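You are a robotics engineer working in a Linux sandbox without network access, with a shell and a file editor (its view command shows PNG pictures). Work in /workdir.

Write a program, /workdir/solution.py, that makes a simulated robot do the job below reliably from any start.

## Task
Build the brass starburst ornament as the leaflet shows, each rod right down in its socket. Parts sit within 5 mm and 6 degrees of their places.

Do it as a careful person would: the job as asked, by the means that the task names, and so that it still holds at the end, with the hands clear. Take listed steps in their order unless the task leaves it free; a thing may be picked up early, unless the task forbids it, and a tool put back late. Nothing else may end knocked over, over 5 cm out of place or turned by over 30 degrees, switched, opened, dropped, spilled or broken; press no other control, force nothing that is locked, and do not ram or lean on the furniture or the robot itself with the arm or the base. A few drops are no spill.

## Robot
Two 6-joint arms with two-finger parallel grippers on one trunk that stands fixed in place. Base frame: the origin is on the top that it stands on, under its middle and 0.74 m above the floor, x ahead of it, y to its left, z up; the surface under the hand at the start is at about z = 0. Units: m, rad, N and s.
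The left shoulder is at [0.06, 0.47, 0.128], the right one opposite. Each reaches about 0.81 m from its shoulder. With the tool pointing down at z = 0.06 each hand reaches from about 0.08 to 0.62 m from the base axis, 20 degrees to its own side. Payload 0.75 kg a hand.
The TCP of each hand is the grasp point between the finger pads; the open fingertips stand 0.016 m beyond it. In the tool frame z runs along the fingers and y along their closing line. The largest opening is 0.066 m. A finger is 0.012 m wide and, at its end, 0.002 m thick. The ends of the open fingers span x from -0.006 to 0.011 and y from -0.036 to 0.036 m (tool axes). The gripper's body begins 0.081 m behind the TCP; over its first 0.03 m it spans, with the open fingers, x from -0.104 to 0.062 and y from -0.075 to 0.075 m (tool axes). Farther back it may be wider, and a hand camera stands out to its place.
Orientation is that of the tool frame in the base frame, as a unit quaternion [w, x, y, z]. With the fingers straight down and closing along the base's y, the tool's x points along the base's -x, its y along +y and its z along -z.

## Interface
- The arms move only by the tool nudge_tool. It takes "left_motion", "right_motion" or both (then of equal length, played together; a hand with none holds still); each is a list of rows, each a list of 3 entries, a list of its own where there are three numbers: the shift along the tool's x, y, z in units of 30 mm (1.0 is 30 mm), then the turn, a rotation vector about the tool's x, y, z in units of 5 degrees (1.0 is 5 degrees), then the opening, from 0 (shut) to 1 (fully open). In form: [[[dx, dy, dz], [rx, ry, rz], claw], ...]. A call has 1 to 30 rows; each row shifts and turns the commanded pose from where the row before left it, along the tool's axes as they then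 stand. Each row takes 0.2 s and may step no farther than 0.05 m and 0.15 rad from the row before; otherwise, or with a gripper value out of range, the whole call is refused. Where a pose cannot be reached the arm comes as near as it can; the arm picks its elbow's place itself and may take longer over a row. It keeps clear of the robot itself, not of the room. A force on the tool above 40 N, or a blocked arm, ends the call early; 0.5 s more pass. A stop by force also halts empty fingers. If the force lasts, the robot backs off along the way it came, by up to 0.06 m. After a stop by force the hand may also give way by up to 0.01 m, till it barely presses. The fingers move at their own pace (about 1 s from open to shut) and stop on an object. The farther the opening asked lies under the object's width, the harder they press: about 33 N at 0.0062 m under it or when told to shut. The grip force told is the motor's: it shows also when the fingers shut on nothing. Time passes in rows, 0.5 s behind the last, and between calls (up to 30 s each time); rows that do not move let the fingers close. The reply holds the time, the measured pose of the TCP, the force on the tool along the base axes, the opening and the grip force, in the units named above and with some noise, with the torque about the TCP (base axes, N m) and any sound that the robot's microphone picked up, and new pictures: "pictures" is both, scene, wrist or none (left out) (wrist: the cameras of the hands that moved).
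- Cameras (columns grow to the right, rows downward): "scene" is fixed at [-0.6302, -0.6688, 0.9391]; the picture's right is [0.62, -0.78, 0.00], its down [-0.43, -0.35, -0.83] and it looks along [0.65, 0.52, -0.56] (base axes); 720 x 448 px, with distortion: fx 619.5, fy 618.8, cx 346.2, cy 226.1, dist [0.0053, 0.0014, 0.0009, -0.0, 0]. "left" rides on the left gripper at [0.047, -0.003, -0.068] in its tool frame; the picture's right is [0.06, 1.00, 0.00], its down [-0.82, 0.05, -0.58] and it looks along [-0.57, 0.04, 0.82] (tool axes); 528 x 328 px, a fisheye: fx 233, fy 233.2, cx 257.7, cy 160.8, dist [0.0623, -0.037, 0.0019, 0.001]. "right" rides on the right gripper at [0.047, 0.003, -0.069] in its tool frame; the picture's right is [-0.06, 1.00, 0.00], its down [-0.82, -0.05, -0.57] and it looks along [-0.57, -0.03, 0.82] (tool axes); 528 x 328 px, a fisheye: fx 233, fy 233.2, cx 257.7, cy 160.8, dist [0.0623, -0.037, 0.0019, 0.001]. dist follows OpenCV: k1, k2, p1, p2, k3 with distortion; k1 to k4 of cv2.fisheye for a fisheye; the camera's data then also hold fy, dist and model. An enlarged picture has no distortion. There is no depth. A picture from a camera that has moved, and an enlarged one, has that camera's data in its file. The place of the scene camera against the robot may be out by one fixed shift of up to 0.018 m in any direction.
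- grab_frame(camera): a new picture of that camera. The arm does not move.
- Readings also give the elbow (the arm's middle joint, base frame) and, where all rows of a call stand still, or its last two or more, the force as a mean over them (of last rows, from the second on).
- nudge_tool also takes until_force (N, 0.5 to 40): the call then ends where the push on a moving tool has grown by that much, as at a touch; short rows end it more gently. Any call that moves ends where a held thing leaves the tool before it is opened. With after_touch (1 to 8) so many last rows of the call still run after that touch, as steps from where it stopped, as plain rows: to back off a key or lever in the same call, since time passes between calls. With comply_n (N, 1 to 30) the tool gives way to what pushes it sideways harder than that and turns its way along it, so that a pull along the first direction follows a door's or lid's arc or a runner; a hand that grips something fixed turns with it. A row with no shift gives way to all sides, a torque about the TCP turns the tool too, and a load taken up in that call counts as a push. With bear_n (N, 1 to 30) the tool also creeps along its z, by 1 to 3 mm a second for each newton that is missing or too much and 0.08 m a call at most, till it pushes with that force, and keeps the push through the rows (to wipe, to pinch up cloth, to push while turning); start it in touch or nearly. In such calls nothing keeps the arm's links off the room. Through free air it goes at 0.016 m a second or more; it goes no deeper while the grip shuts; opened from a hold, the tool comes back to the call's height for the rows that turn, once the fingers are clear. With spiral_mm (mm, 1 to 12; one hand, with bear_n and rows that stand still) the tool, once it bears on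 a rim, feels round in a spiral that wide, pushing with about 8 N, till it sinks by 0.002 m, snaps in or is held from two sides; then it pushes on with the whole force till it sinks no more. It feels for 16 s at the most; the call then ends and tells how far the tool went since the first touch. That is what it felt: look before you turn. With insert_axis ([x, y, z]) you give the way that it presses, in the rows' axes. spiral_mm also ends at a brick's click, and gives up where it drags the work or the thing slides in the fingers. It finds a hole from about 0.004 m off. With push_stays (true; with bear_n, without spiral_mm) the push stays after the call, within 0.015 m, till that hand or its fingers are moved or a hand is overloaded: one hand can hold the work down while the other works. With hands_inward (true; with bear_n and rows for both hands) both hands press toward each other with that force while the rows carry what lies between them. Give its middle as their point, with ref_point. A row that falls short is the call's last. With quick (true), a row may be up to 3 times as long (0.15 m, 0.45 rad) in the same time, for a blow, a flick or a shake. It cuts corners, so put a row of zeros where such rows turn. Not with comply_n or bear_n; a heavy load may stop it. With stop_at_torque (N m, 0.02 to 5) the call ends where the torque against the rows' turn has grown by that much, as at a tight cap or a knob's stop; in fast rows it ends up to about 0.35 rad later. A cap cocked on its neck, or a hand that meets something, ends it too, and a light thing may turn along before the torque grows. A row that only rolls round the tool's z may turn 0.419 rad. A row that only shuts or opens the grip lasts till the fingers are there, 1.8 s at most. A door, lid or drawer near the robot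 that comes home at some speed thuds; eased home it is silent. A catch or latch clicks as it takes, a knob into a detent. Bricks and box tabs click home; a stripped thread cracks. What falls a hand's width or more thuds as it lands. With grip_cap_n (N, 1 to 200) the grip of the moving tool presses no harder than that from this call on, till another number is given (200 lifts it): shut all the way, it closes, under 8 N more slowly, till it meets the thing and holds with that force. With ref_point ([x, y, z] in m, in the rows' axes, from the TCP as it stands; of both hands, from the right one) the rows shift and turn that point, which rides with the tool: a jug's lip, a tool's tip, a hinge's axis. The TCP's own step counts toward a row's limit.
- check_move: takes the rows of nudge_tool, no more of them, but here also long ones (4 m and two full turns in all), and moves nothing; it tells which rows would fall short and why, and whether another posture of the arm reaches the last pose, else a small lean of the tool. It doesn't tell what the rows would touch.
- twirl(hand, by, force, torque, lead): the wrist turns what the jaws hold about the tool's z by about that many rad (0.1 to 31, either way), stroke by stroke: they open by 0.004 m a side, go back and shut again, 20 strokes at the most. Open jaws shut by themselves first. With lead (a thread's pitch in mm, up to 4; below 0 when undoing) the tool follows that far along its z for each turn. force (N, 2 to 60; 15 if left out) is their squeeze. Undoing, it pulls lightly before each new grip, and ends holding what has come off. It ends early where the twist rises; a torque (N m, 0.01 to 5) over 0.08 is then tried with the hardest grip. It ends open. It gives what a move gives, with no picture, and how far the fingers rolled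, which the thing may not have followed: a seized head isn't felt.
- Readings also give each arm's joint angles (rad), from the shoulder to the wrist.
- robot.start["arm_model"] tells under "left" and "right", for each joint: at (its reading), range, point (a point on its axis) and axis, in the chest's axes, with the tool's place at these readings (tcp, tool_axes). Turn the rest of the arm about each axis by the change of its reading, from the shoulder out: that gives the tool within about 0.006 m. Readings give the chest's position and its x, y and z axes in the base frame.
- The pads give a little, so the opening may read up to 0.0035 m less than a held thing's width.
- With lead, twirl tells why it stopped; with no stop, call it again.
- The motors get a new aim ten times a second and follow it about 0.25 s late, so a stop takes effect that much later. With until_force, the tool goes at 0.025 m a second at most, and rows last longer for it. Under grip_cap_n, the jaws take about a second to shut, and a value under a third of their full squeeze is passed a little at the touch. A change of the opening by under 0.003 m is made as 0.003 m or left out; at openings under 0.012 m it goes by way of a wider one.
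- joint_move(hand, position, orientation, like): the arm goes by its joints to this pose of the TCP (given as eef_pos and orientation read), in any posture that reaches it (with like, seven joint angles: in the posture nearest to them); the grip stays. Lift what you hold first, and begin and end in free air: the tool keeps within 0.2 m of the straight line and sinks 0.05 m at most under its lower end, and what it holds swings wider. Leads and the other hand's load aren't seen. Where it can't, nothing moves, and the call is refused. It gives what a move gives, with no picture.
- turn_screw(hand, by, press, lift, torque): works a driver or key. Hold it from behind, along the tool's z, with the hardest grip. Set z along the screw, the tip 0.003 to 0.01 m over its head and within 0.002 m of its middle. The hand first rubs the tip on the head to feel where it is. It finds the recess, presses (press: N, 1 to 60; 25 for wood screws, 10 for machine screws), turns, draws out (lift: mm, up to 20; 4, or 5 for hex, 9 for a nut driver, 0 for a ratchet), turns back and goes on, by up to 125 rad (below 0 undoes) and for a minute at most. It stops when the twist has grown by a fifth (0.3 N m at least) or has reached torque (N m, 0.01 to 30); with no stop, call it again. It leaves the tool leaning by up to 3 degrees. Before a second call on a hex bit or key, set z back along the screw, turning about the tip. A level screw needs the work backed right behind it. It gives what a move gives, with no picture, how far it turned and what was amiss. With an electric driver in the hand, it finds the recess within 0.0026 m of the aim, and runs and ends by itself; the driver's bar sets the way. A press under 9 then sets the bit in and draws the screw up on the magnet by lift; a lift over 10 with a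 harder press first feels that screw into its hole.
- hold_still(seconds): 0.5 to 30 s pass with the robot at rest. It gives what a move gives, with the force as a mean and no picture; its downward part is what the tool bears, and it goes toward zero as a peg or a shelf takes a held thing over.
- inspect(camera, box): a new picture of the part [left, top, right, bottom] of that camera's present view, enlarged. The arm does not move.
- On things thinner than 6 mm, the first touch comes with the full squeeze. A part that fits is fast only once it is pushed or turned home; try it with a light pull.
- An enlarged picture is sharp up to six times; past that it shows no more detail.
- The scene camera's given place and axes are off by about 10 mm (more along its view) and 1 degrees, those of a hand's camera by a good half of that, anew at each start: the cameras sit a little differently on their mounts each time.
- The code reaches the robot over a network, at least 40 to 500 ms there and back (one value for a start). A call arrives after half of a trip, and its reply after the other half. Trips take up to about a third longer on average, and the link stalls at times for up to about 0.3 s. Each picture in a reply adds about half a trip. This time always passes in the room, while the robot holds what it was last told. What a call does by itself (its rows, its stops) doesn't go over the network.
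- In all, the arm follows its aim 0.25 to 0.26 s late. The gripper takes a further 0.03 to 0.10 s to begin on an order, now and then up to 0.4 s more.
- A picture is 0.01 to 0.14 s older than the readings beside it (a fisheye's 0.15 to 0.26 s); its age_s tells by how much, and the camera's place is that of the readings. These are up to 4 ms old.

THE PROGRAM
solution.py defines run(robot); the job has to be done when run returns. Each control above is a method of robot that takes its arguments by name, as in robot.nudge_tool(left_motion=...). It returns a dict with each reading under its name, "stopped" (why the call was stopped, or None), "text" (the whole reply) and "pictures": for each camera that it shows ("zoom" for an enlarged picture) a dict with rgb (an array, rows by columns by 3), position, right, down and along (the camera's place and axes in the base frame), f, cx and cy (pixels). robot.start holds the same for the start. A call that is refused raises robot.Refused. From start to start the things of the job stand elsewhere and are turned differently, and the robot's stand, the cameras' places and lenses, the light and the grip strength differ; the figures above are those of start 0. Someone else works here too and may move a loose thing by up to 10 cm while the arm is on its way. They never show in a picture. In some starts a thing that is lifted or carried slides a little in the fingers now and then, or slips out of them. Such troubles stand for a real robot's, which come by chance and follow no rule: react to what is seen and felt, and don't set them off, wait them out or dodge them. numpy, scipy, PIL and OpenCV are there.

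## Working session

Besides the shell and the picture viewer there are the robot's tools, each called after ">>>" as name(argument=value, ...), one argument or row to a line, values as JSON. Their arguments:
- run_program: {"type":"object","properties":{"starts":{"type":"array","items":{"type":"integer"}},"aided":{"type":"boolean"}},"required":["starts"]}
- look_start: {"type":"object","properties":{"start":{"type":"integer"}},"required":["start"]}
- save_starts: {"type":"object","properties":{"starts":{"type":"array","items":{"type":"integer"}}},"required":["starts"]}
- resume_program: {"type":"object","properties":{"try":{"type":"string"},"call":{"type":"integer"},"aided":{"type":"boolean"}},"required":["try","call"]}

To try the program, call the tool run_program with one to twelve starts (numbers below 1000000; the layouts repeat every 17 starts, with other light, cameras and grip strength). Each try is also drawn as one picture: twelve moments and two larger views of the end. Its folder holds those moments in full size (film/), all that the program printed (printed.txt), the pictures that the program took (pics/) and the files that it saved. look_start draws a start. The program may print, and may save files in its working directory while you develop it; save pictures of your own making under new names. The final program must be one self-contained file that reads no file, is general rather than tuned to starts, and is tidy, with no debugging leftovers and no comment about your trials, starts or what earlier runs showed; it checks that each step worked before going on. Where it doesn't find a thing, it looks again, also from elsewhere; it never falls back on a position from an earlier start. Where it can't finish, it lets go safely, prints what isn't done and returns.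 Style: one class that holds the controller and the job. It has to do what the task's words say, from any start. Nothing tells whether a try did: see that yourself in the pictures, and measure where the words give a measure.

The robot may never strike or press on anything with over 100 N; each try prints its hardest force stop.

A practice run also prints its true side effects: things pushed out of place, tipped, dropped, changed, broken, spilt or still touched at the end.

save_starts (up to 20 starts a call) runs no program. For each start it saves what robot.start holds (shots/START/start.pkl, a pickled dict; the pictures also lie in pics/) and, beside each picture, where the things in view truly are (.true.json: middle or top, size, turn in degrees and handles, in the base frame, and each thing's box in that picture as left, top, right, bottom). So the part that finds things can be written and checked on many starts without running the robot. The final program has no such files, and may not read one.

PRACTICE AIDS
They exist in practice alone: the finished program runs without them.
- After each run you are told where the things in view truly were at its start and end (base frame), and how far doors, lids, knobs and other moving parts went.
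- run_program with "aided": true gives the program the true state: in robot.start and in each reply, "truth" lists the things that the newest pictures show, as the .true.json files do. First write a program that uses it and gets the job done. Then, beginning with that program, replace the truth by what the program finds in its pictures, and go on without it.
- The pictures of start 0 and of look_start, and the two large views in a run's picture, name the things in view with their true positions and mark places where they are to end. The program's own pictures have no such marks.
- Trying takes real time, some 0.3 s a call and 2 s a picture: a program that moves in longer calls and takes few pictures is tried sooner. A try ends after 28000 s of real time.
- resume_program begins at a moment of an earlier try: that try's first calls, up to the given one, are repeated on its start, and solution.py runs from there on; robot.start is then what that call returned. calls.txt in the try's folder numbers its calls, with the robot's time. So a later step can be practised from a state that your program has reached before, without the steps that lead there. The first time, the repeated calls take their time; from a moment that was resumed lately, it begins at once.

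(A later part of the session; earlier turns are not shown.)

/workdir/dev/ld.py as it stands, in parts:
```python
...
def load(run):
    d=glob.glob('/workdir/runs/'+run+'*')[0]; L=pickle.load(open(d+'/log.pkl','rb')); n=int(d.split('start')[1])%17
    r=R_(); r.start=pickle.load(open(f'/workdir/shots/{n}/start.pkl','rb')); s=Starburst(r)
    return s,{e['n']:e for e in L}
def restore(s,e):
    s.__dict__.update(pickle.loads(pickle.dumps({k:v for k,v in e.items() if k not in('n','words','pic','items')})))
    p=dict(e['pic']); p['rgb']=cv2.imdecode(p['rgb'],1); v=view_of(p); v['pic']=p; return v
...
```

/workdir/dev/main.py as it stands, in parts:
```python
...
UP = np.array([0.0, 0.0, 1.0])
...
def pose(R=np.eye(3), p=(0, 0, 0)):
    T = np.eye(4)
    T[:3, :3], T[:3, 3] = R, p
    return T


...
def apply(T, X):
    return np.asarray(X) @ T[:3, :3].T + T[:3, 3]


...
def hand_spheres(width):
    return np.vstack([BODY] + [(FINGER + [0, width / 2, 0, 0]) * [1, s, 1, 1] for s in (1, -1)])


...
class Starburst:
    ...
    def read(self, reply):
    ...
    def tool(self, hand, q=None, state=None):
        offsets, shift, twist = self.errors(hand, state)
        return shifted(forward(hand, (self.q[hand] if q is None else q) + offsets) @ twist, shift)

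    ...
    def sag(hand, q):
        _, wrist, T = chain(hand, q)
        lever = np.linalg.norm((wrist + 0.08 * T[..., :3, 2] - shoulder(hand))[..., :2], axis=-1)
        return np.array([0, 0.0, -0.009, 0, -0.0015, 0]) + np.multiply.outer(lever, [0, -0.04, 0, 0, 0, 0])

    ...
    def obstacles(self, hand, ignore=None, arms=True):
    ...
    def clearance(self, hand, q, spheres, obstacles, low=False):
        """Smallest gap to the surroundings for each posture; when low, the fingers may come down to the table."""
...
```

View /workdir/runs/031_start209/film.png

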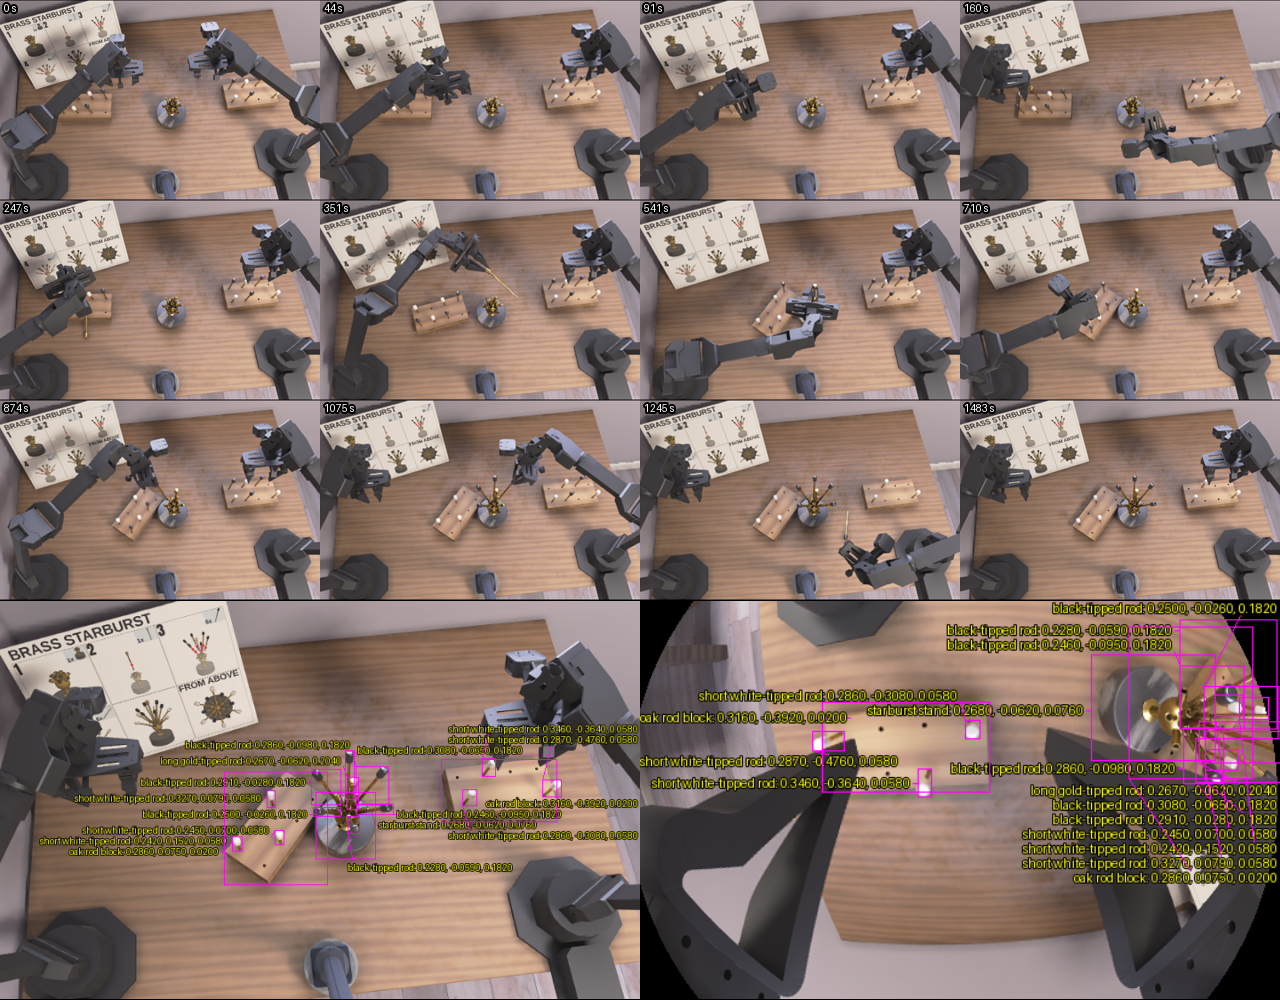

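```bash
cd /workdir/dev; cat ld.py; cat sheet.py; ls /workdir/runs/031_start209 | head -5; ls /workdir/runs/031_start209/film; sed -n 110,215p /workdir/runs/031_start209/notes.txt | cut -c1-200; python3 sheet.py 031_start209 32,33,34,35,36,37 3 0.8
```

```text
import pickle,json,glob,itertools,time,sys
exec(open('/workdir/dev/main.py').read())
np.set_printoptions(precision=2,suppress=True,linewidth=220)
class R_: pass
def load(run):
    d=glob.glob('/workdir/runs/'+run+'*')[0]; L=pickle.load(open(d+'/log.pkl','rb')); n=int(d.split('start')[1])%17
    r=R_(); r.start=pickle.load(open(f'/workdir/shots/{n}/start.pkl','rb')); s=Starburst(r)
    return s,{e['n']:e for e in L}
def restore(s,e):
    s.__dict__.update(pickle.loads(pickle.dumps({k:v for k,v in e.items() if k not in('n','words','pic','items')})))
    p=dict(e['pic']); p['rgb']=cv2.imdecode(p['rgb'],1); v=view_of(p); v['pic']=p; return v
def show(v,items,k=1):
    im=cv2.resize(v['pic']['rgb'][:,:,::-1],None,fx=k,fy=k,interpolation=cv2.INTER_CUBIC)
    for T,E in items:
        for q in trace(v,T,E)[1]: cv2.circle(im,tuple(np.round(q*k+(k-1)/2).astype(int)),1 if k>1 else 0,(0,255,0),-1)
    return im
def grid(ims,cols,path='/workdir/dev/v.png',k=1):
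    ims=[cv2.resize(i,ims[0].shape[1::-1]) for i in ims]
    while len(ims)%cols: ims.append(ims[0]*0)
    cv2.imwrite(path,cv2.resize(np.vstack([np.hstack(ims[i:i+cols]) for i in range(0,len(ims),cols)]),None,fx=k,fy=k,interpolation=cv2.INTER_AREA))
import sys,cv2,numpy as np,glob
d=glob.glob('/workdir/runs/'+sys.argv[1]+'*')[0]
ns=[]
for a in sys.argv[2].split(','):
    if '-' in a: x,y=map(int,a.split('-')); ns+=list(range(x,y+1))
    else: ns.append(int(a))
cols=int(sys.argv[3]) if len(sys.argv)>3 else 3
k=float(sys.argv[4]) if len(sys.argv)>4 else 1
ims=[cv2.imread(f'{d}/o{n:03d}.jpg') for n in ns]; ims=[i for i in ims if i is not None]
ims=[cv2.copyMakeBorder(cv2.resize(i,(528,int(i.shape[0]*528/i.shape[1]))),0,528-int(i.shape[0]*528/i.shape[1]),0,0,0) for i in ims]
while len(ims)%cols: ims.append(ims[0]*0)
cv2.imwrite('/workdir/dev/v.png',cv2.resize(np.vstack([np.hstack(ims[i:i+cols]) for i in range(0,len(ims),cols)]),None,fx=k,fy=k,interpolation=cv2.INTER_AREA))
calls.txt
film
film.png
log.pkl
moves.pkl
00_0s.png
01_44s.png
02_91s.png
03_160s.png
04_247s.png
05_351s.png
06_541s.png
07_710s.png
08_874s.png
09_1075s.png
10_1245s.png
11_1483s.png
436 #68 lying 0.61 [102.29 208.98   1.17 -25.82 155.04   0.34]
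444 #69 scan left [0.06 0.19 0.  ] [array([0.04, 0.18, 0.01])]
444 #70 lying 0.78 [103.14 205.29  -4.27 -26.94 156.29  -3.68]
444  PICK left gold table [0.11 0.21 0.01] -62.0 0.0146 0.45 0.0607 0.0298 0 0.0
457 #71 pick 0.94 [ 2.48  3.19 -0.69] [ 0.49 -1.24 -0.16]
457  aside left [ 5.86  3.86 44.1 ] [ 5.69 -8.64  4.66  2.34  8.05 -7.57] [-6.5 12.8  9.9]
460  TROUBLE the fingers would not come to rest over the rod
465 #72 stand left 0.76 [ 1.15 -6.47 -0.78] [-0.33  0.23 -2.47]
465  JUMP [-26.58 -33.11  10.47   3.56  -1.16   5.46]
465 #73 socket 0 0.42 3.63 5.3
474 #74 stand left 0.8 [-0.92 -0.57 -0.13] [0.26 0.47 0.5 ]
474 #75 socket 0 0.4 2.7 6.03
474  REVIEW [] [] [[], [], [], [], [], [], [], [], [], [], [], [], []]
480 #76 scan left [0.07 0.19 0.  ] [array([0.08, 0.2 , 0.01])]
487 #77 scan left [0.08 0.2  0.01] [array([0.09, 0.2 , 0.01])]
487 #78 lying 0.59 [101.55 209.33   1.01 -27.2  157.21  -4.45]
499 #79 scan left [0.06 0.19 0.  ] [array([0.05, 0.19, 0.01])]
499 #80 lying 0.78 [104.12 208.65   5.39 -24.42 156.05  -0.28]
499  PICK left gold table [0.11 0.21 0.01] -62.0 0.0146 0.44 0.0589 0.0298 0 0.0
510 #81 pick 0.95 [ 1.76 -0.63 -0.44] [-0.14  0.37 -0.17]
510  aside left [ 0.5   1.19 44.66] [ 5.69 -8.64  4.66  2.34  8.05 -7.57] [-0.4 -1.   1. ]
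510  centred left [ 0.5   1.19 44.66] [ 5.69 -8.64  4.66  2.34  8.05 -7.57] [-0.4 -1.   1. ]
512 #82 pick 0.93 [0.81 0.37 0.52] [ 0.06 -0.14 -0.03]
512  aside left [-0.26 -0.21 10.59] [ 5.69 -8.64  4.66  2.34  8.05 -7.57] [ 0.3 -0.1 -0.1]
516  centred left [ 0.15 -0.56 12.43] [ 4.68 -7.15  5.32  3.96  8.89  0.63] [ 0.4 -1.1 -0.5]
518  left [-0.51 -0.24 -0.27] [ 0.6 -0.5  1.4]
520  width 0.0134 [-0.2  1.6  5.1]
523 #83 held 0.5 0 [ 5.18  0.05 10.24] [-61.9    0.01] tipmove [-0.   -0.09] 0.0134 [(-1.0, -61.7)]
523  INSERT left 0 0.21 0.0501 0.1
523  gate 0.53 0.0506 0.0735 [183.27 111.34] 0.13
530 #84 stand left 0.75 [0.57 0.32 0.24] [-0.14  0.5  -0.12]
530 #85 held 0.25 0 [ 4.55 -0.02 11.11] [-61.9    0.04] tipmove [ 0.46 -0.01] 0.0134 [(-1.0, -61.9)]
535 #86 stand left 0.79 [-0.24  0.04  1.73] [0.05 0.48 0.18]
535 #87 confirm 0.53 [-0.66  3.59  4.39] [0.1  0.06 0.01]
535  INSERT left 0 0.21 0.0498 0.1
535  gate 0.41 0.0512 0.0326 [169.11  82.  ] 0.17
538 #88 stand left 0.76 [0.16 0.04 0.24] [ 0.11  0.73 -0.08]
538 #89 held 0.26 0 [ 4.53  0.05 11.09] [-61.9    0.01] tipmove [-0.02  0.01] 0.0134 [(-1.0, -61.9)]
542 #90 stand left 0.8 [-0.57  0.15  1.56] [0.21 0.38 0.17]
542 #91 confirm 0.45 [ 0.03  2.53 -5.32 -6.97] [0.1  0.01 0.01]
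548    off 0.37 [0.09 0.36 2.63] lead [0. 0.]
550    tip [-0.7  -0.8  -1.57] 0.11
552    tip [-0.04 -0.64 -4.94] 1.01
553    tip [-0.18 -0.74 -8.9 ] 0.91
555    tip [ -0.    -0.25 -21.37] -0.0785
556    tip [  0.25  -1.05 -22.73] 3.01
556  feed True
560 #92 socket 0 0.65 0.52 -0.53
560  PICK left black left [0.3  0.26 0.13] 12.0 0.0146 0.19 0.0758 0.0318 165 0
577 #93 pick 0.58 [44.03  0.75 22.37] [-0.38  3.1   0.08]
579  TROUBLE the rod is not where it was
584 #94 stand left 0.76 [-0.48 -0.58  0.12] [ 0.09 -0.    0.22]
584 #95 socket 4 0.31 2.09 0.19
591 #96 stand left 0.77 [-0.06  0.87 -0.84] [-0.46  0.12 -0.07]
591 #97 socket 4 0.33 2.86 -1.47
591  REVIEW [0] [] [[-3.0, -0.0], [], [], [], [], [], [], [], [], [], [], [], []]
598 #98 spot left 
606 #99 spot left 
613 #100 spot left 
613  stock left []
621 #101 spot right b0.90@0.348,-0.308 b0.83@0.288,-0.365 b0.87@0.349,-0.421 w0.89@0.349,-0.365 w1.00@0.288,-0.477 w0.76@0.289,-0.308
627 #102 spot right b0.93@0.289,-0.363 b0.97@0.349,-0.306 b0.82@0.349,-0.418 w1.00@0.289,-0.307 w1.00@0.350,-0.362 w0.95@0.290,-0.475
634 #103 spot right b0.96@0.349,-0.419 b0.94@0.288,-0.364 b0.88@0.348,-0.307 w1.00@0.289,-0.475 w0.93@0.288,-0.307 w0.96@0.349,-0.363
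634  stock right ['white', 'white', 'white', 'black', 'black', 'black']
639 #104 scan right [ 0.27 -0.06  0.  ] []
642 #105 scan right [0.26 0.   0.  ] [array([0.35, 0.1 , 0.01]), array([0.25, 0.08, 0.01])]
658 #106 scan left [0.35 0.1  0.01] [array([ 0.37, -0.01,  0.01]), array([0.28, 0.  , 0.01]), array([0.32, 0.06, 0.01])]
658 #107 lying 0.51 [368.27  44.54  17.43 367.6   50.11 131.29]
664 #108 scan left [0.37 0.05 0.06] [array([0.39, 0.04, 0.06])]
664 #109 lying 0.4 [373.95  49.21   9.43 378.62  49.24 123.33]
671 #110 scan left [0.37 0.05 0.06] [array([0.28, 0.03, 0.06])]
671 #111 lying 0.48 [365.78  45.46 -29.86 369.97  42.11  84.01]
684 #112 scan left [0.37 0.04 0.01] [array([ 0.28, -0.07,  0.01]), array([0.27, 0.04, 0.01]), array([ 0.33, -0.01,  0.01])]
684 #113 lying 0.81 [366.48  40.89 116.84 362.46  27.96   3.64]
684  TROUBLE a black-tipped rod is nowhere to be seen
694 #114 spot left 
703 #115 spot left 
710 #116 spot left 
710  stock left []
718 #117 spot right b0.85@0.348,-0.308 b0.83@0.288,-0.365 b0.90@0.349,-0.421 w0.88@0.349,-0.365 w0.78@0.289,-0.308 w1.00@0.289,-0.477
724 #118 spot right b0.93@0.289,-0.363 b0.96@0.349,-0.306 b0.84@0.350,-0.419 w1.00@0.290,-0.307 w1.00@0.350,-0.363 w0.95@0.290,-0.475
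731 #119 spot right b0.94@0.288,-0.363 b0.98@0.349,-0.419 b0.88@0.348,-0.307 w1.00@0.289,-0.475 w0.94@0.289,-0.307 w0.94@0.349,-0.363
731  stock right ['white', 'white', 'white', 'black', 'black', 'black']
736 #120 scan right [ 0.27 -0.06  0.  ] []
739 #121 scan right [0.26 0.   0.  ] [array([0.25, 0.09, 0.01]), array([0.31, 0.12, 0.01]), array([0.36, 0.09, 0.01])]
754 #122 scan left [0.25 0.09 0.01] [array([ 0.31, -0.02,  0.01]), array([0.19, 0.07, 0.01]), array([0.35, 0.05, 0.01])]
754 #123 lying 0.39 [288.33  31.06 116.35 287.58  25.76   2.47]
761 #124 scan left [0.25 0.09 0.01] [array([0.34, 0.04, 0.01]), array([0.23, 0.13, 0.01]), array([0.35, 0.09, 0.01])]
761 #125 lying 0.73 [202.19 102.88 116.59 209.41 111.73   3.17]
761  TROUBLE a black-tipped rod is nowhere to be seen
771 #126 spot left 
779 #127 spot left 
786 #128 spot left 
786  stock left []
794 #129 spot right b0.85@0.347,-0.308 b0.81@0.288,-0.365 b0.90@0.349,-0.421 w0.88@0.349,-0.365 w1.00@0.288,-0.477 w0.80@0.288,-0.308
800 #130 spot right b0.94@0.289,-0.363 b0.97@0.349,-0.306 b0.82@0.349,-0.418 w1.00@0.289,-0.307 w1.00@0.350,-0.363 w0.96@0.290,-0.475
807 #131 spot right b0.97@0.349,-0.419 b0.95@0.288,-0.364 b0.88@0.348,-0.307 w0.94@0.289,-0.307 w1.00@0.289,-0.475 w0.95@0.349,-0.363
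807  stock right ['white', 'white', 'white', 'black', 'black', 'black']
812 #132 scan right [ 0.27 -0.06  0.  ] []
815 #133 scan right [0.26 0.   0.  ] [array([0.25, 0.08, 0.01]), array([0.31, 0.11, 0.01]), array([0.36, 0.09, 0.01])]
830 #134 scan left [0.25 0.08 0.01] [array([ 0.31, -0.03,  0.01]), array([0.34, 0.06, 0.01]), array([0.24, 0.06, 0.01])]
830 #135 lying 0.61 [285.98  36.54 121.38 292.44  14.07   9.8 ]
838 #136 scan left [0.29 0.03 0.08] [array([0.3 , 0.04, 0.09])]
838 #137 lying 0.89 [283.85  31.82 113.87 282.05  31.91  -0.12]
838  PICK left black table [0.37 0.04 0.13] 6.0 0.0146 0.0885 0.049 0.0431 345 0
848 #138 pick 0.63 [2.34 5.2  6.58] [ 1.8   1.31 -0.17]
```

View /workdir/dev/v.png

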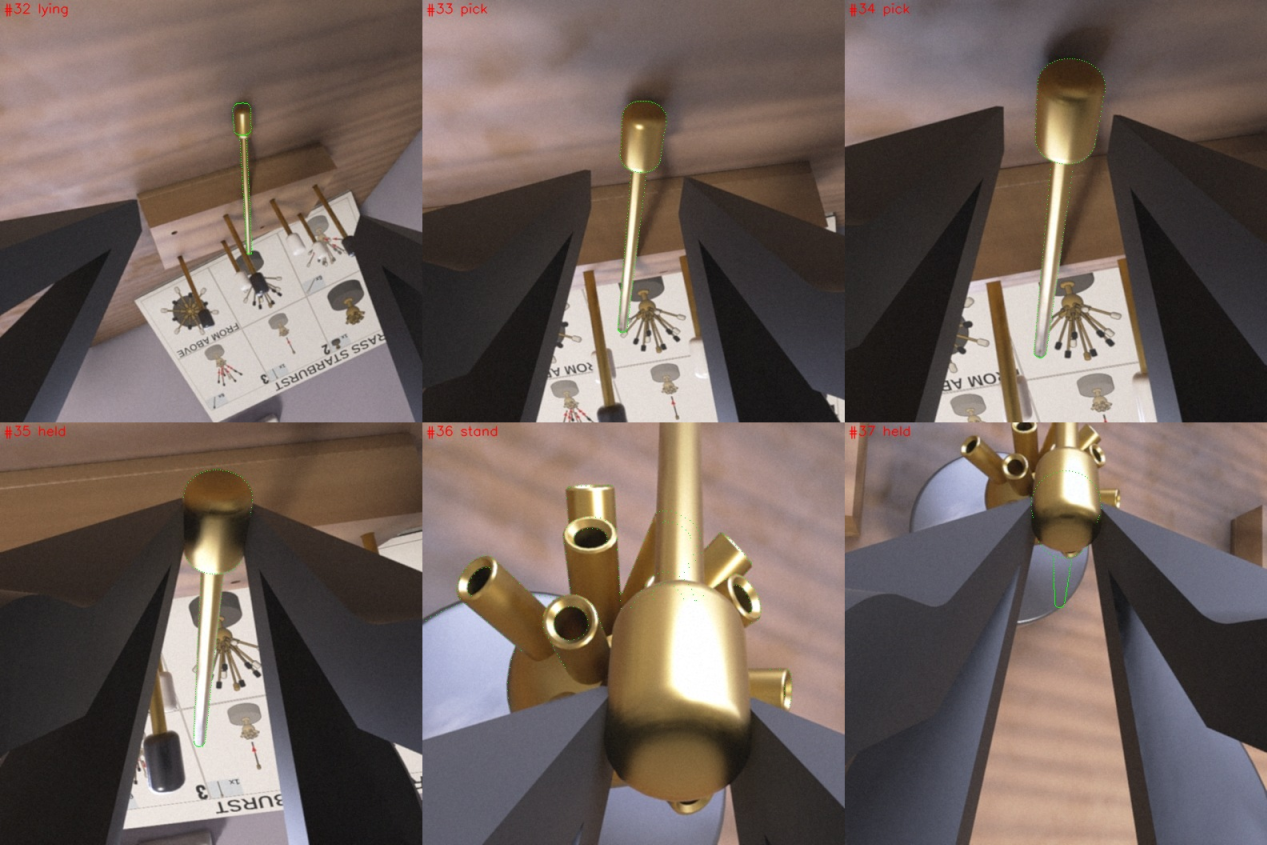

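```bash
cd /workdir/dev; cat > t209.py <<'E'
exec(open('ld.py').read())
from types import SimpleNamespace
s,L=load('031_start209'); M=pickle.load(open('/workdir/runs/031_start209/moves.pkl','rb'))
v=restore(s,L[35]); hand='left'
print([ (r.kind,r.pose[:2,3]) for r in s.stock if r.rest=='left'], s.boxes['left'])
for m in M:
    if 303<m[0]<322:
        print(m[0],m[1],m[-1],len(m[3]),'F',m[5])
        if len(m[3])>3:
            for q in m[3]:
                q=q-s.sag(hand,q)-m[6]
                T=s.tool(hand,q); g=s.clearance(hand,q,s.load(hand),s.obstacles(hand))
                gh=s.clearance(hand,q,hand_spheres(.0146),s.obstacles(hand))
                print('   ',T[:3,3]*1000,'z',T[:3,2],'tip',apply(T@s.held[hand][0],UP*.15)*1000,'gap',round(g*1000,1),round(gh*1000,1))
E
python3 t209.py; sed -n '/^ *2[0-9][0-9] /p' /workdir/runs/031_start209/calls.txt | awk '$0~/30[0-9]\.|31[0-9]\./' | cut -c1-200 | head
```

```text
[('white', array([0.36, 0.25])), ('white', array([0.37, 0.36])), ('white', array([0.31, 0.31])), ('black', array([0.31, 0.37])), ('black', array([0.3 , 0.26])), ('black', array([0.36, 0.2 ]))] (array([[ 0.09, -1.  ,  0.  ,  0.34],
       [ 1.  ,  0.09,  0.  ,  0.28],
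       [ 0.  ,  0.  ,  1.  ,  0.  ],
       [ 0.  ,  0.  ,  0.  ,  1.  ]]), array([0.11, 0.06, 0.04]))
304.1 left pick 3 F [-0.5 -0.1  2.7]
307.1 left dropping 10 F [-0.3 -0.5 -3. ]
    [214.57 286.9   29.77] z [ 0.69  0.13 -0.72] tip [340.71 272.82  81.53] gap 4.0 10.2
    [214.55 286.96  34.81] z [ 0.69  0.13 -0.72] tip [340.7  272.88  86.56] gap 8.8 15.3
    [214.54 287.03  39.84] z [ 0.69  0.13 -0.72] tip [340.69 272.95  91.58] gap 12.5 20.3
    [214.52 287.1   44.88] z [ 0.69  0.13 -0.72] tip [340.68 273.02  96.61] gap 12.5 23.5
    [214.51 287.17  49.92] z [ 0.69  0.13 -0.72] tip [340.66 273.08 101.64] gap 12.6 23.5
    [214.49 287.24  54.95] z [ 0.69  0.13 -0.72] tip [340.65 273.15 106.67] gap 12.7 23.4
    [214.48 287.31  59.99] z [ 0.69  0.13 -0.72] tip [340.64 273.22 111.69] gap 12.7 23.3
    [214.46 287.38  65.02] z [ 0.69  0.13 -0.72] tip [340.63 273.29 116.72] gap 12.8 23.3
    [214.45 287.45  70.06] z [ 0.69  0.13 -0.72] tip [340.61 273.36 121.75] gap 11.3 23.2
    [214.43 287.52  75.09] z [ 0.69  0.13 -0.72] tip [340.6  273.43 126.77] gap 9.6 23.1
320.7 left dropping 35 F [ 0.3  4.1 -1.7]
    [207.85 269.41  76.65] z [ 0.66  0.08 -0.74] tip [334.21 242.26 122.32] gap 2.0 33.0
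    [203.3  250.03  79.76] z [ 0.67  0.03 -0.74] tip [327.32 213.85 125.59] gap 24.9 45.4
    [197.29 230.69  85.17] z [ 0.67 -0.02 -0.74] tip [318.52 186.5  131.42] gap 31.3 57.0
    [190.25 211.67  90.91] z [ 0.67 -0.07 -0.74] tip [308.09 159.68 137.8 ] gap 53.0 60.8
    [191.85 204.81  94.82] z [ 0.68 -0.07 -0.73] tip [301.95 136.17 139.05] gap 65.8 65.8
    [193.1  197.41  98.52] z [ 0.69 -0.08 -0.72] tip [293.87 113.4  138.23] gap 70.8 70.8
    [194.28 190.03 102.2 ] z [ 0.7  -0.08 -0.71] tip [284.43  92.35 135.68] gap 75.2 75.8
    [195.38 182.68 105.85] z [ 0.71 -0.09 -0.7 ] tip [273.92  73.3  131.5 ] gap 76.8 80.8
    [196.4  175.35 109.49] z [ 0.72 -0.09 -0.69] tip [262.66  56.47 125.82] gap 72.6 82.8
    [202.57 159.61 124.11] z [ 0.74 -0.12 -0.66] tip [264.45  38.7  142.57] gap 55.7 89.1
    [207.57 144.11 139.4 ] z [ 0.76 -0.14 -0.64] tip [264.71  21.2  159.86] gap 45.5 92.3
    [211.87 129.13 155.32] z [ 0.78 -0.17 -0.61] tip [264.14   4.39 177.63] gap 46.0 95.6
    [216.15 115.03 171.83] z [ 0.79 -0.19 -0.58] tip [263.75 -11.25 195.81] gap 52.3 98.8
    [220.4  101.86 188.89] z [ 0.81 -0.21 -0.55] tip [263.56 -25.73 214.35] gap 64.4 102.0
    [218.88  93.31 191.19] z [ 0.81 -0.2  -0.56] tip [256.6  -37.33 208.48] gap 56.4 109.2
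    [217.59  84.6  193.86] z [ 0.81 -0.2  -0.56] tip [249.51 -48.4  202.86] gap 50.1 106.7
    [216.2   76.01 196.34] z [ 0.8  -0.2  -0.56] tip [242.31 -58.55 196.8 ] gap 45.6 100.2
    [214.7   67.53 198.63] z [ 0.8  -0.2  -0.56] tip [235.02 -67.78 190.37] gap 40.9 94.0
    [213.95  59.48 200.72] z [ 0.8  -0.19 -0.57] tip [228.8  -75.71 183.64] gap 37.9 88.6
    [213.18  51.57 202.61] z [ 0.8  -0.19 -0.57] tip [222.62 -82.69 176.67] gap 35.8 83.6
    [212.34  43.78 204.32] z [ 0.8  -0.18 -0.57] tip [216.45 -88.74 169.54] gap 35.3 79.0
    [211.44  36.12 205.83] z [ 0.8  -0.18 -0.58] tip [210.3  -93.85 162.3 ] gap 35.4 74.7
    [210.47  28.58 207.15] z [ 0.79 -0.18 -0.58] tip [204.21 -98.04 155.02] gap 34.7 70.9
    [209.44  21.16 208.29] z [ 0.79 -0.17 -0.59] tip [ 198.19 -101.32  147.78] gap 35.2 67.5
    [208.35  13.88 209.24] z [ 0.79 -0.17 -0.59] tip [ 192.28 -103.69  140.63] gap 35.9 64.5
    [207.19   6.74 210.  ] z [ 0.79 -0.16 -0.6 ] tip [ 186.48 -105.19  133.63] gap 37.5 61.9
    [205.98  -0.28 210.59] z [ 0.78 -0.16 -0.6 ] tip [ 180.85 -105.84  126.85] gap 39.0 59.8
    [204.7   -7.15 211.  ] z [ 0.78 -0.16 -0.61] tip [ 175.39 -105.68  120.33] gap 40.8 56.9
    [203.37 -13.88 211.23] z [ 0.78 -0.15 -0.61] tip [ 170.14 -104.75  114.13] gap 42.5 54.0
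    [201.98 -20.47 211.28] z [ 0.77 -0.15 -0.62] tip [ 165.14 -103.08  108.3 ] gap 44.1 51.3
    [200.53 -26.91 211.17] z [ 0.77 -0.15 -0.62] tip [ 160.41 -100.73  102.87] gap 45.7 48.7
    [199.02 -33.19 210.89] z [ 0.76 -0.14 -0.63] tip [155.99 -97.75  97.89] gap 46.3 46.3
    [197.46 -39.33 210.45] z [ 0.76 -0.14 -0.64] tip [151.91 -94.2   93.39] gap 44.0 44.0
    [195.85 -45.31 209.85] z [ 0.75 -0.14 -0.64] tip [148.2  -90.13  89.39] gap 41.9 41.9
    [195.85 -45.31 209.85] z [ 0.75 -0.14 -0.64] tip [148.2  -90.13  89.39] gap 41.9 41.9
```

```bash
cd /workdir/dev; awk '$1>1680 && $1<2250' /workdir/runs/031_start305/notes.txt | grep -v "socket\|scan\|gate" | cut -c1-170 | sed -n 1,150p
```

```text
1689 #267 lying 0.69 [163.56 242.89   6.49 231.91 186.35  -0.78]
1696 #269 lying 0.63 [163.6  242.76   6.87 233.15 188.04  -2.6 ]
1708 #271 lying 0.73 [163.59 242.79   6.96 233.34 188.41  -2.99]
1708  PICK left white table [0.15 0.25 0.01] -68.0 0.0146 5.29 0.0471 0.0176 15 0.0031
1726 #272 pick 0.92 [0.42 0.37 0.44] [-1.04 -1.24 -0.65]
1726  aside left [ 2.5   0.95 48.2 ] [-2.95 -8.07  9.13 -2.27 -0.29 -0.29] [-0.7 -1.7  0.4]
1729  centred left [ 0.3  -0.82 44.86] [ 11.16  -1.56  14.91 -12.    -0.08  12.  ] [-0.2 -0.6  1.4]
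1731 #273 pick 0.92 [-0.06  0.45 -0.72] [0.02 0.01 0.12]
1731  aside left [ 0.11  0.88 13.79] [ 11.16  -1.56  14.91 -12.    -0.08  12.  ] [-0.2 -0.9  1.9]
1733  centred left [-0.3   0.05 12.02] [ 11.87  -0.76  16.41 -12.    -1.76  12.  ] [-0.3  0.3  0.4]
1740  left [-0.84  0.95  0.35] [ 0.1 -1.   0.7]
1741  width 0.0138 [ 0.2 -0.2  1.8]
1744 #274 held 0.54 0 [ 4.96 -0.07 12.72] [-68.56   0.25] tipmove [-1.29 -1.13] 0.0138 [(-0.38, -51.6), (-1.0, -67.9)]
1744  INSERT left 10 0.29 0.0563 0.0346
1754 #275 stand left 0.75 [ 0.83 -1.27  1.32] [ 0.13 -0.15  0.11]
1754 #276 held 0.63 0 [ 4.94 -0.05 12.72] [-68.49   0.25] tipmove [0.09 0.03] 0.0138 [(-1.0, -68.6)]
1758 #277 stand left 0.82 [-2.4  -1.07  1.1 ] [-0.04  0.17  0.26]
1758 #278 confirm 0.94 [ 0.09 13.49 12.79] [-0.02  0.03 -0.05]
1780    off 1.18 [-1.12 -0.4   2.9 ] lead [0. 0.]
1782    tip [-1.14 -1.08 -1.31] 3.46
1783    tip [-1.14 -2.53 -1.47] 4.22
1783  feed False
1783    tip [-1.14 -2.53 -1.47] 4.22
1784  INSERT left 10 0.29 0.0565 0.0346
1790 #279 stand left 0.69 [-0.61 -1.71  0.32] [-0.16 -0.23  0.32]
1790 #280 held 0.54 0 [ 5.13 -0.06 12.34] [-69.32  -0.13] tipmove [-1.51 -0.64] 0.0138 [(-0.28, -59.4), (-0.65, -48.4)]
1795 #281 stand left 0.85 [-2.55 -0.68  1.11] [0.01 0.19 0.18]
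1795 #282 confirm 0.9 [ 0.21 13.21 13.96 12.51] [-0.03  0.11 -0.01]
1817    off 1.93 [-1.79 -0.72  2.83] lead [0.69 0.65]
1817  feed False
1817    tip [-1.79 -0.72  2.83] -1.15
1818  INSERT left 10 0.3 0.0546 0.0342
1822 #283 stand left 0.75 [-0.98 -0.93  0.21] [-0.18  0.22  0.32]
1822 #284 held 0.52 0 [ 4.94 -0.07 12.37] [-69.47   0.31] tipmove [-0.25  0.56] 0.0134 [(-0.4, -51.1), (-0.48, -48.4)]
1825 #285 stand left 0.84 [-2.39 -0.68  0.94] [0.02 0.18 0.14]
1825 #286 confirm 0.9 [-0.43 12.22 11.52 22.32] [-0.03  0.01 -0.  ]
1825  INSERT left 10 0.3 0.0545 0.0345
1829 #287 stand left 0.72 [-0.49 -0.55  0.44] [0.04 0.27 0.22]
1829 #288 held 0.56 0 [ 4.93 -0.07 12.39] [-69.42   0.32] tipmove [0.09 0.03] 0.0134 [(-0.34, -53.2), (-1.0, -69.5)]
1832 #289 stand left 0.85 [-2.53 -0.67  1.14] [0.02 0.17 0.11]
1832 #290 confirm 0.9 [ 0.07 13.27 23.12 12.62] [-0.02  0.01 -0.03]
1854    off 1.49 [-1.36 -0.59  3.19] lead [0.69 0.65]
1854  feed False
1854    tip [-1.36 -0.59  3.19] 0.2
1855  INSERT left 10 0.3 0.0546 0.0345
1860 #291 stand left 0.7 [-0.42 -1.16  0.24] [-0.13  0.22  0.19]
1860 #292 held 0.6 0 [ 4.81 -0.01 12.64] [-69.52   0.33] tipmove [0.07 0.06] 0.0134 [(0.11, -84.4), (-0.25, -60.1)]
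1863 #293 stand left 0.85 [-2.14 -0.49  0.87] [-0.05  0.26  0.19]
1863 #294 confirm 0.9 [ 0.16 13.86 14.56 13.21] [ 0.01 -0.12 -0.02]
1885    off 2.46 [-1.75 -1.73  4.17] lead [0.69 0.65]
1885  feed False
1885    tip [-1.75 -1.73  4.17] -0.43
1886  INSERT left 10 0.29 0.0545 0.0346
1891 #295 stand left 0.69 [ 1.43 -0.26  0.15] [0.04 0.04 0.02]
1891 #296 held 0.59 0 [ 4.92 -0.05 12.37] [-69.44   0.38] tipmove [-0.07  0.15] 0.0134 [(-1.0, -69.5)]
1895 #297 stand left 0.87 [-2.29 -0.02  0.37] [0.05 0.3  0.17]
1895 #298 confirm 0.9 [ 0.05 12.8  13.65 23.45] [ 0.01 -0.08  0.01]
1914    off 1.43 [-1.39 -0.36  2.97] lead [0.69 0.65]
1914  feed False
1914    tip [-1.39 -0.36  2.97] -0.42
1915  INSERT left 10 0.3 0.0546 0.0345
1919 #299 stand left 0.67 [ 0.25 -0.8   0.19] [-0.09  0.18  0.21]
1919 #300 held 0.55 0 [ 4.87 -0.06 12.53] [-69.49   0.38] tipmove [0.04 0.07] 0.0134 [(0.35, -77.5), (-0.54, -87.0)]
1923 #301 stand left 0.81 [-1.71 -0.32  0.65] [-0.03  0.32  0.22]
1923 #302 confirm 0.9 [ 0.07 23.52 13.92 12.87] [-0.   -0.04 -0.01]
1942    off 2.64 [-2.37 -1.17  3.32] lead [0.69 0.65]
1942  feed False
1942    tip [-2.37 -1.17  3.32] -0.59
1943  LAY left [-69.49 -69.49] [0.08 0.18 0.01] [ 0.87  0.5  -0.04] [0.08 0.07 0.06] 0.0338 0.14
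1970  TROUBLE the rod would not go in as it was held
1974 #303 stand left 0.72 [-0.4   0.05 -0.21] [-0.07 -0.74 -0.15]
1987 #305 stand left 0.79 [ 0.7  -0.19  0.83] [ 0.13  0.19 -0.14]
1992 #307 stand left 0.83 [ 0.03 -0.02  1.91] [ 0.45 -0.11 -0.05]
1992  REVIEW [0, 1, 2, 3, 4, 5, 6, 9, 11, 12] [] [[-1.0, -0.0, 1.0], [-1.0, 3.0, -2.0], [-1.0, -3.0, -1.0], [-2.0, 4.0, -2.0], [-3.0, -0.0, -2.0], [-0.0, -0.0, -2.0], [-0
2006 #311 lying 0.62 [ 90.44 182.36   5.9  166.46 227.49  -4.43]
2019 #313 lying 0.79 [ 90.54 182.09   6.84 167.3  226.58  -0.16]
2019  PICK left white table [0.08 0.18 0.01] -62.0 0.0146 0.54 0.0469 0.0296 0 0.0
2026 #314 pick 0.99 [-1.83 -1.23 -0.25] [ 0.09 -0.22 -0.73]
2026  aside left [ 1.9   0.59 42.76] [ 11.45  -0.24  15.95 -12.    -1.44  12.  ] [ 0.  -1.9  0.7]
2028  centred left [ 0.06  1.05 43.28] [11.08 -2.49 14.97 -8.31  1.15 12.  ] [ 0.3 -0.9 -1.8]
2030 #315 pick 0.97 [-0.14 -0.18 -0.38] [ 0.14 -0.23  0.12]
2030  aside left [ 0.05  0.45 12.85] [11.08 -2.49 14.97 -8.31  1.15 12.  ] [ 0.4 -0.7  2. ]
2030  centred left [ 0.05  0.45 12.85] [11.08 -2.49 14.97 -8.31  1.15 12.  ] [ 0.4 -0.7  2. ]
2032  left [-1.25  0.52  0.16] [-0.8  0.   3.8]
2034  width 0.0134 [-0.9 -1.9  5.4]
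2037 #316 held 0.49 0 [ 4.39 -0.07 10.1 ] [-62.33   0.52] tipmove [-0.55 -1.92] 0.0134 [(0.25, -71.3), (-0.17, -78.1)]
2037  INSERT left 10 0.27 0.0454 0.032
2048 #317 stand left 0.79 [-0.04 -0.51  0.55] [-0.23  0.15 -0.17]
2048 #318 held 0.52 0 [ 4.69 -0.09  9.51] [-62.21   0.48] tipmove [-0.19 -0.08] 0.0134 [(-1.0, -62.3)]
2051 #319 stand left 0.75 [-1.38 -0.84  1.01] [-0.03 -0.    0.05]
2051 #320 confirm 0.78 [ 0.09 16.19] [-0.03 -0.04 -0.02]
2061    off 0.38 [-0.28  0.25  3.13] lead [0. 0.]
2063    tip [-1.04 -1.03 -1.33] 3.37
2064    tip [-1.15 -0.95 -1.58] 3.37
2066    tip [-1.37 -1.11 -1.85] 4.92
2068    tip [-0.18 -1.21 -9.9 ] 0.87
2069    tip [ -0.87  -0.39 -11.41] 0.51
2070    tip [ -0.68  -0.46 -18.11] 0.74
2071    tip [ -0.41  -1.01 -21.85] 2.46
2071  feed True
2080 #322 stand left 0.67 [-0.21  0.16 -0.75] [-0.29  0.8  -0.45]
2091 #324 stand left 0.8 [ 0.66 -0.01  0.04] [-0.52  0.08 -0.03]
2097 #326 stand left 0.69 [ 1.87  0.73 -0.43] [-0.15 -0.12  0.08]
2097  REVIEW [0, 1, 2, 3, 4, 5, 6, 9, 10, 11, 12] [] [[-1.0, 0.0], [-0.0, 1.0, -1.0], [0.0, -1.0], [-2.0, -1.0], [-1.0, 3.0], [-0.0, 1.0], [-0.0, -1.0, 2.0], [], [], [5.0
2097  PICK left white left [0.34 0.31 0.11] 12.0 0.0146 0.24 0.0701 0.0429 285 0
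2105 #328 pick 0.94 [-1.09  0.89 -0.5 ] [-0.26 -0.05  0.  ]
2105  aside left [ 1.78  5.11 39.46] [ 6.23 -1.39 14.09  0.97 12.    6.26] [ 2.3 -1.4  0.1]
2109  centred left [ 0.7   1.56 43.79] [ -8.37 -15.25  13.12   0.07   3.06  -3.26] [ 1.  -0.9 -1. ]
2110 #329 pick 0.85 [-0.06  0.13 -1.3 ] [-0.04 -0.06  0.  ]
2110  aside left [-0.02 -0.58 14.28] [ -8.37 -15.25  13.12   0.07   3.06  -3.26] [ 0.5 -0.3  1.6]
2110  centred left [-0.02 -0.58 14.28] [ -8.37 -15.25  13.12   0.07   3.06  -3.26] [ 0.5 -0.3  1.6]
2113  left [ 0.23 -0.45  0.44] [ 2.7 -0.4 -0.2]
2115  width 0.0138 [ 3.1 -1.4  0.7]
2118 #330 held 0.25 0 [ 3.41 -0.18  3.54] [10.87  1.22] tipmove [-2.02  0.77] 0.0138 [(0.09, 12.3), (-0.04, 16.4)]
2118  INSERT left 7 0.36 0.023 0.029
2125 #331 stand left 0.8 [0.11 0.92 0.06] [-0.37 -0.06  0.24]
2125 #332 held 0.43 0 [ 3.64 -0.2   3.19] [10.73  1.14] tipmove [ 0.08 -0.14] 0.0138 [(0.13, 19.7), (-0.34, -7.7)]
2127 #333 stand left 0.81 [0.08 0.56 0.68] [-0.36 -0.05  0.14]
2127 #334 confirm 0.75 [  0.35   5.65 -10.2 ] [-0.03  0.13 -0.03]
2149    off 3.5 [ 2.36 -2.58  3.92] lead [0. 0.]
2149  feed False
2149    tip [ 2.36 -2.58  3.92] 2.61
2150  INSERT left 7 0.37 0.0228 0.0288
2152 #335 stand left 0.82 [-0.33  1.74  1.26] [-0.3   0.14  0.1 ]
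2152 #336 held 0.48 0 [ 3.62 -0.19  3.21] [10.72  0.97] tipmove [-0.02 -0.38] 0.0134 [(0.17, 19.0), (0.08, 3.2)]
2154 #337 stand left 0.79 [ 0.14 -0.11  1.08] [-0.39 -0.07  0.25]
2154 #338 confirm 0.75 [ 0.4 11. ] [-0.04  0.17 -0.04]
2154  INSERT left 7 0.37 0.0227 0.0287
2157 #339 stand left 0.8 [-0.65  1.76  0.61] [-0.27  0.11  0.06]
2157 #340 held 0.42 0 [ 3.54 -0.2   3.25] [10.75  0.96] tipmove [-0.04 -0.03] 0.0134 [(-0.05, 25.0), (-0.06, 24.9)]
2159 #341 stand left 0.79 [0.13 0.59 0.7 ] [-0.33  0.03  0.15]
2159 #342 confirm 0.76 [ 0.45  4.4  -7.45] [-0.02  0.17 -0.03]
2159  INSERT left 7 0.37 0.0228 0.0287
2162 #343 stand left 0.84 [0.3  0.97 1.19] [-0.39 -0.18  0.13]
2162 #344 held 0.48 0 [ 3.35 -0.18  3.41] [10.92  0.94] tipmove [ 0.05 -0.01] 0.0134 [(-0.23, -11.5), (-0.33, 30.4)]
2164 #345 stand left 0.82 [0.02 0.46 0.38] [-0.36 -0.04  0.14]
2164 #346 confirm 0.76 [0.16 9.36] [ 0.01  0.15 -0.02]
2185    off 2.4 [ 1.36 -1.98  4.44] lead [0. 0.]
2185  feed False
2185    tip [ 1.36 -1.98  4.44] -2.51
2187  INSERT left 7 0.35 0.0232 0.0288
2189 #347 stand left 0.81 [0.2  0.78 0.22] [-0.41  0.09  0.23]
2189 #348 held 0.43 0 [ 3.54 -0.17  3.2 ] [10.67  0.84] tipmove [-0.17 -0.29] 0.0134 [(-0.08, 18.6), (-0.12, 27.5)]
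2191 #349 stand left 0.79 [0.18 0.78 0.57] [-0.16  0.03  0.15]
2191 #350 confirm 0.72 [  0.52 -12.13   4.62   5.52] [-0.02  0.11 -0.02]
2191  INSERT left 7 0.38 0.0227 0.0286
2193 #351 stand left 0.82 [0.42 0.65 0.1 ] [-0.4   0.08  0.22]
2193 #352 held 0.47 0 [ 3.55 -0.16  3.18] [10.62  0.79] tipmove [-0.06 -0.08] 0.0134 [(-0.07, 27.4), (-0.3, -2.6)]
2196 #353 stand left 0.79 [0.14 0.19 0.37] [-0.26  0.    0.15]
2196 #354 confirm 0.76 [0.39 4.34] [-0.05  0.17 -0.04]
```

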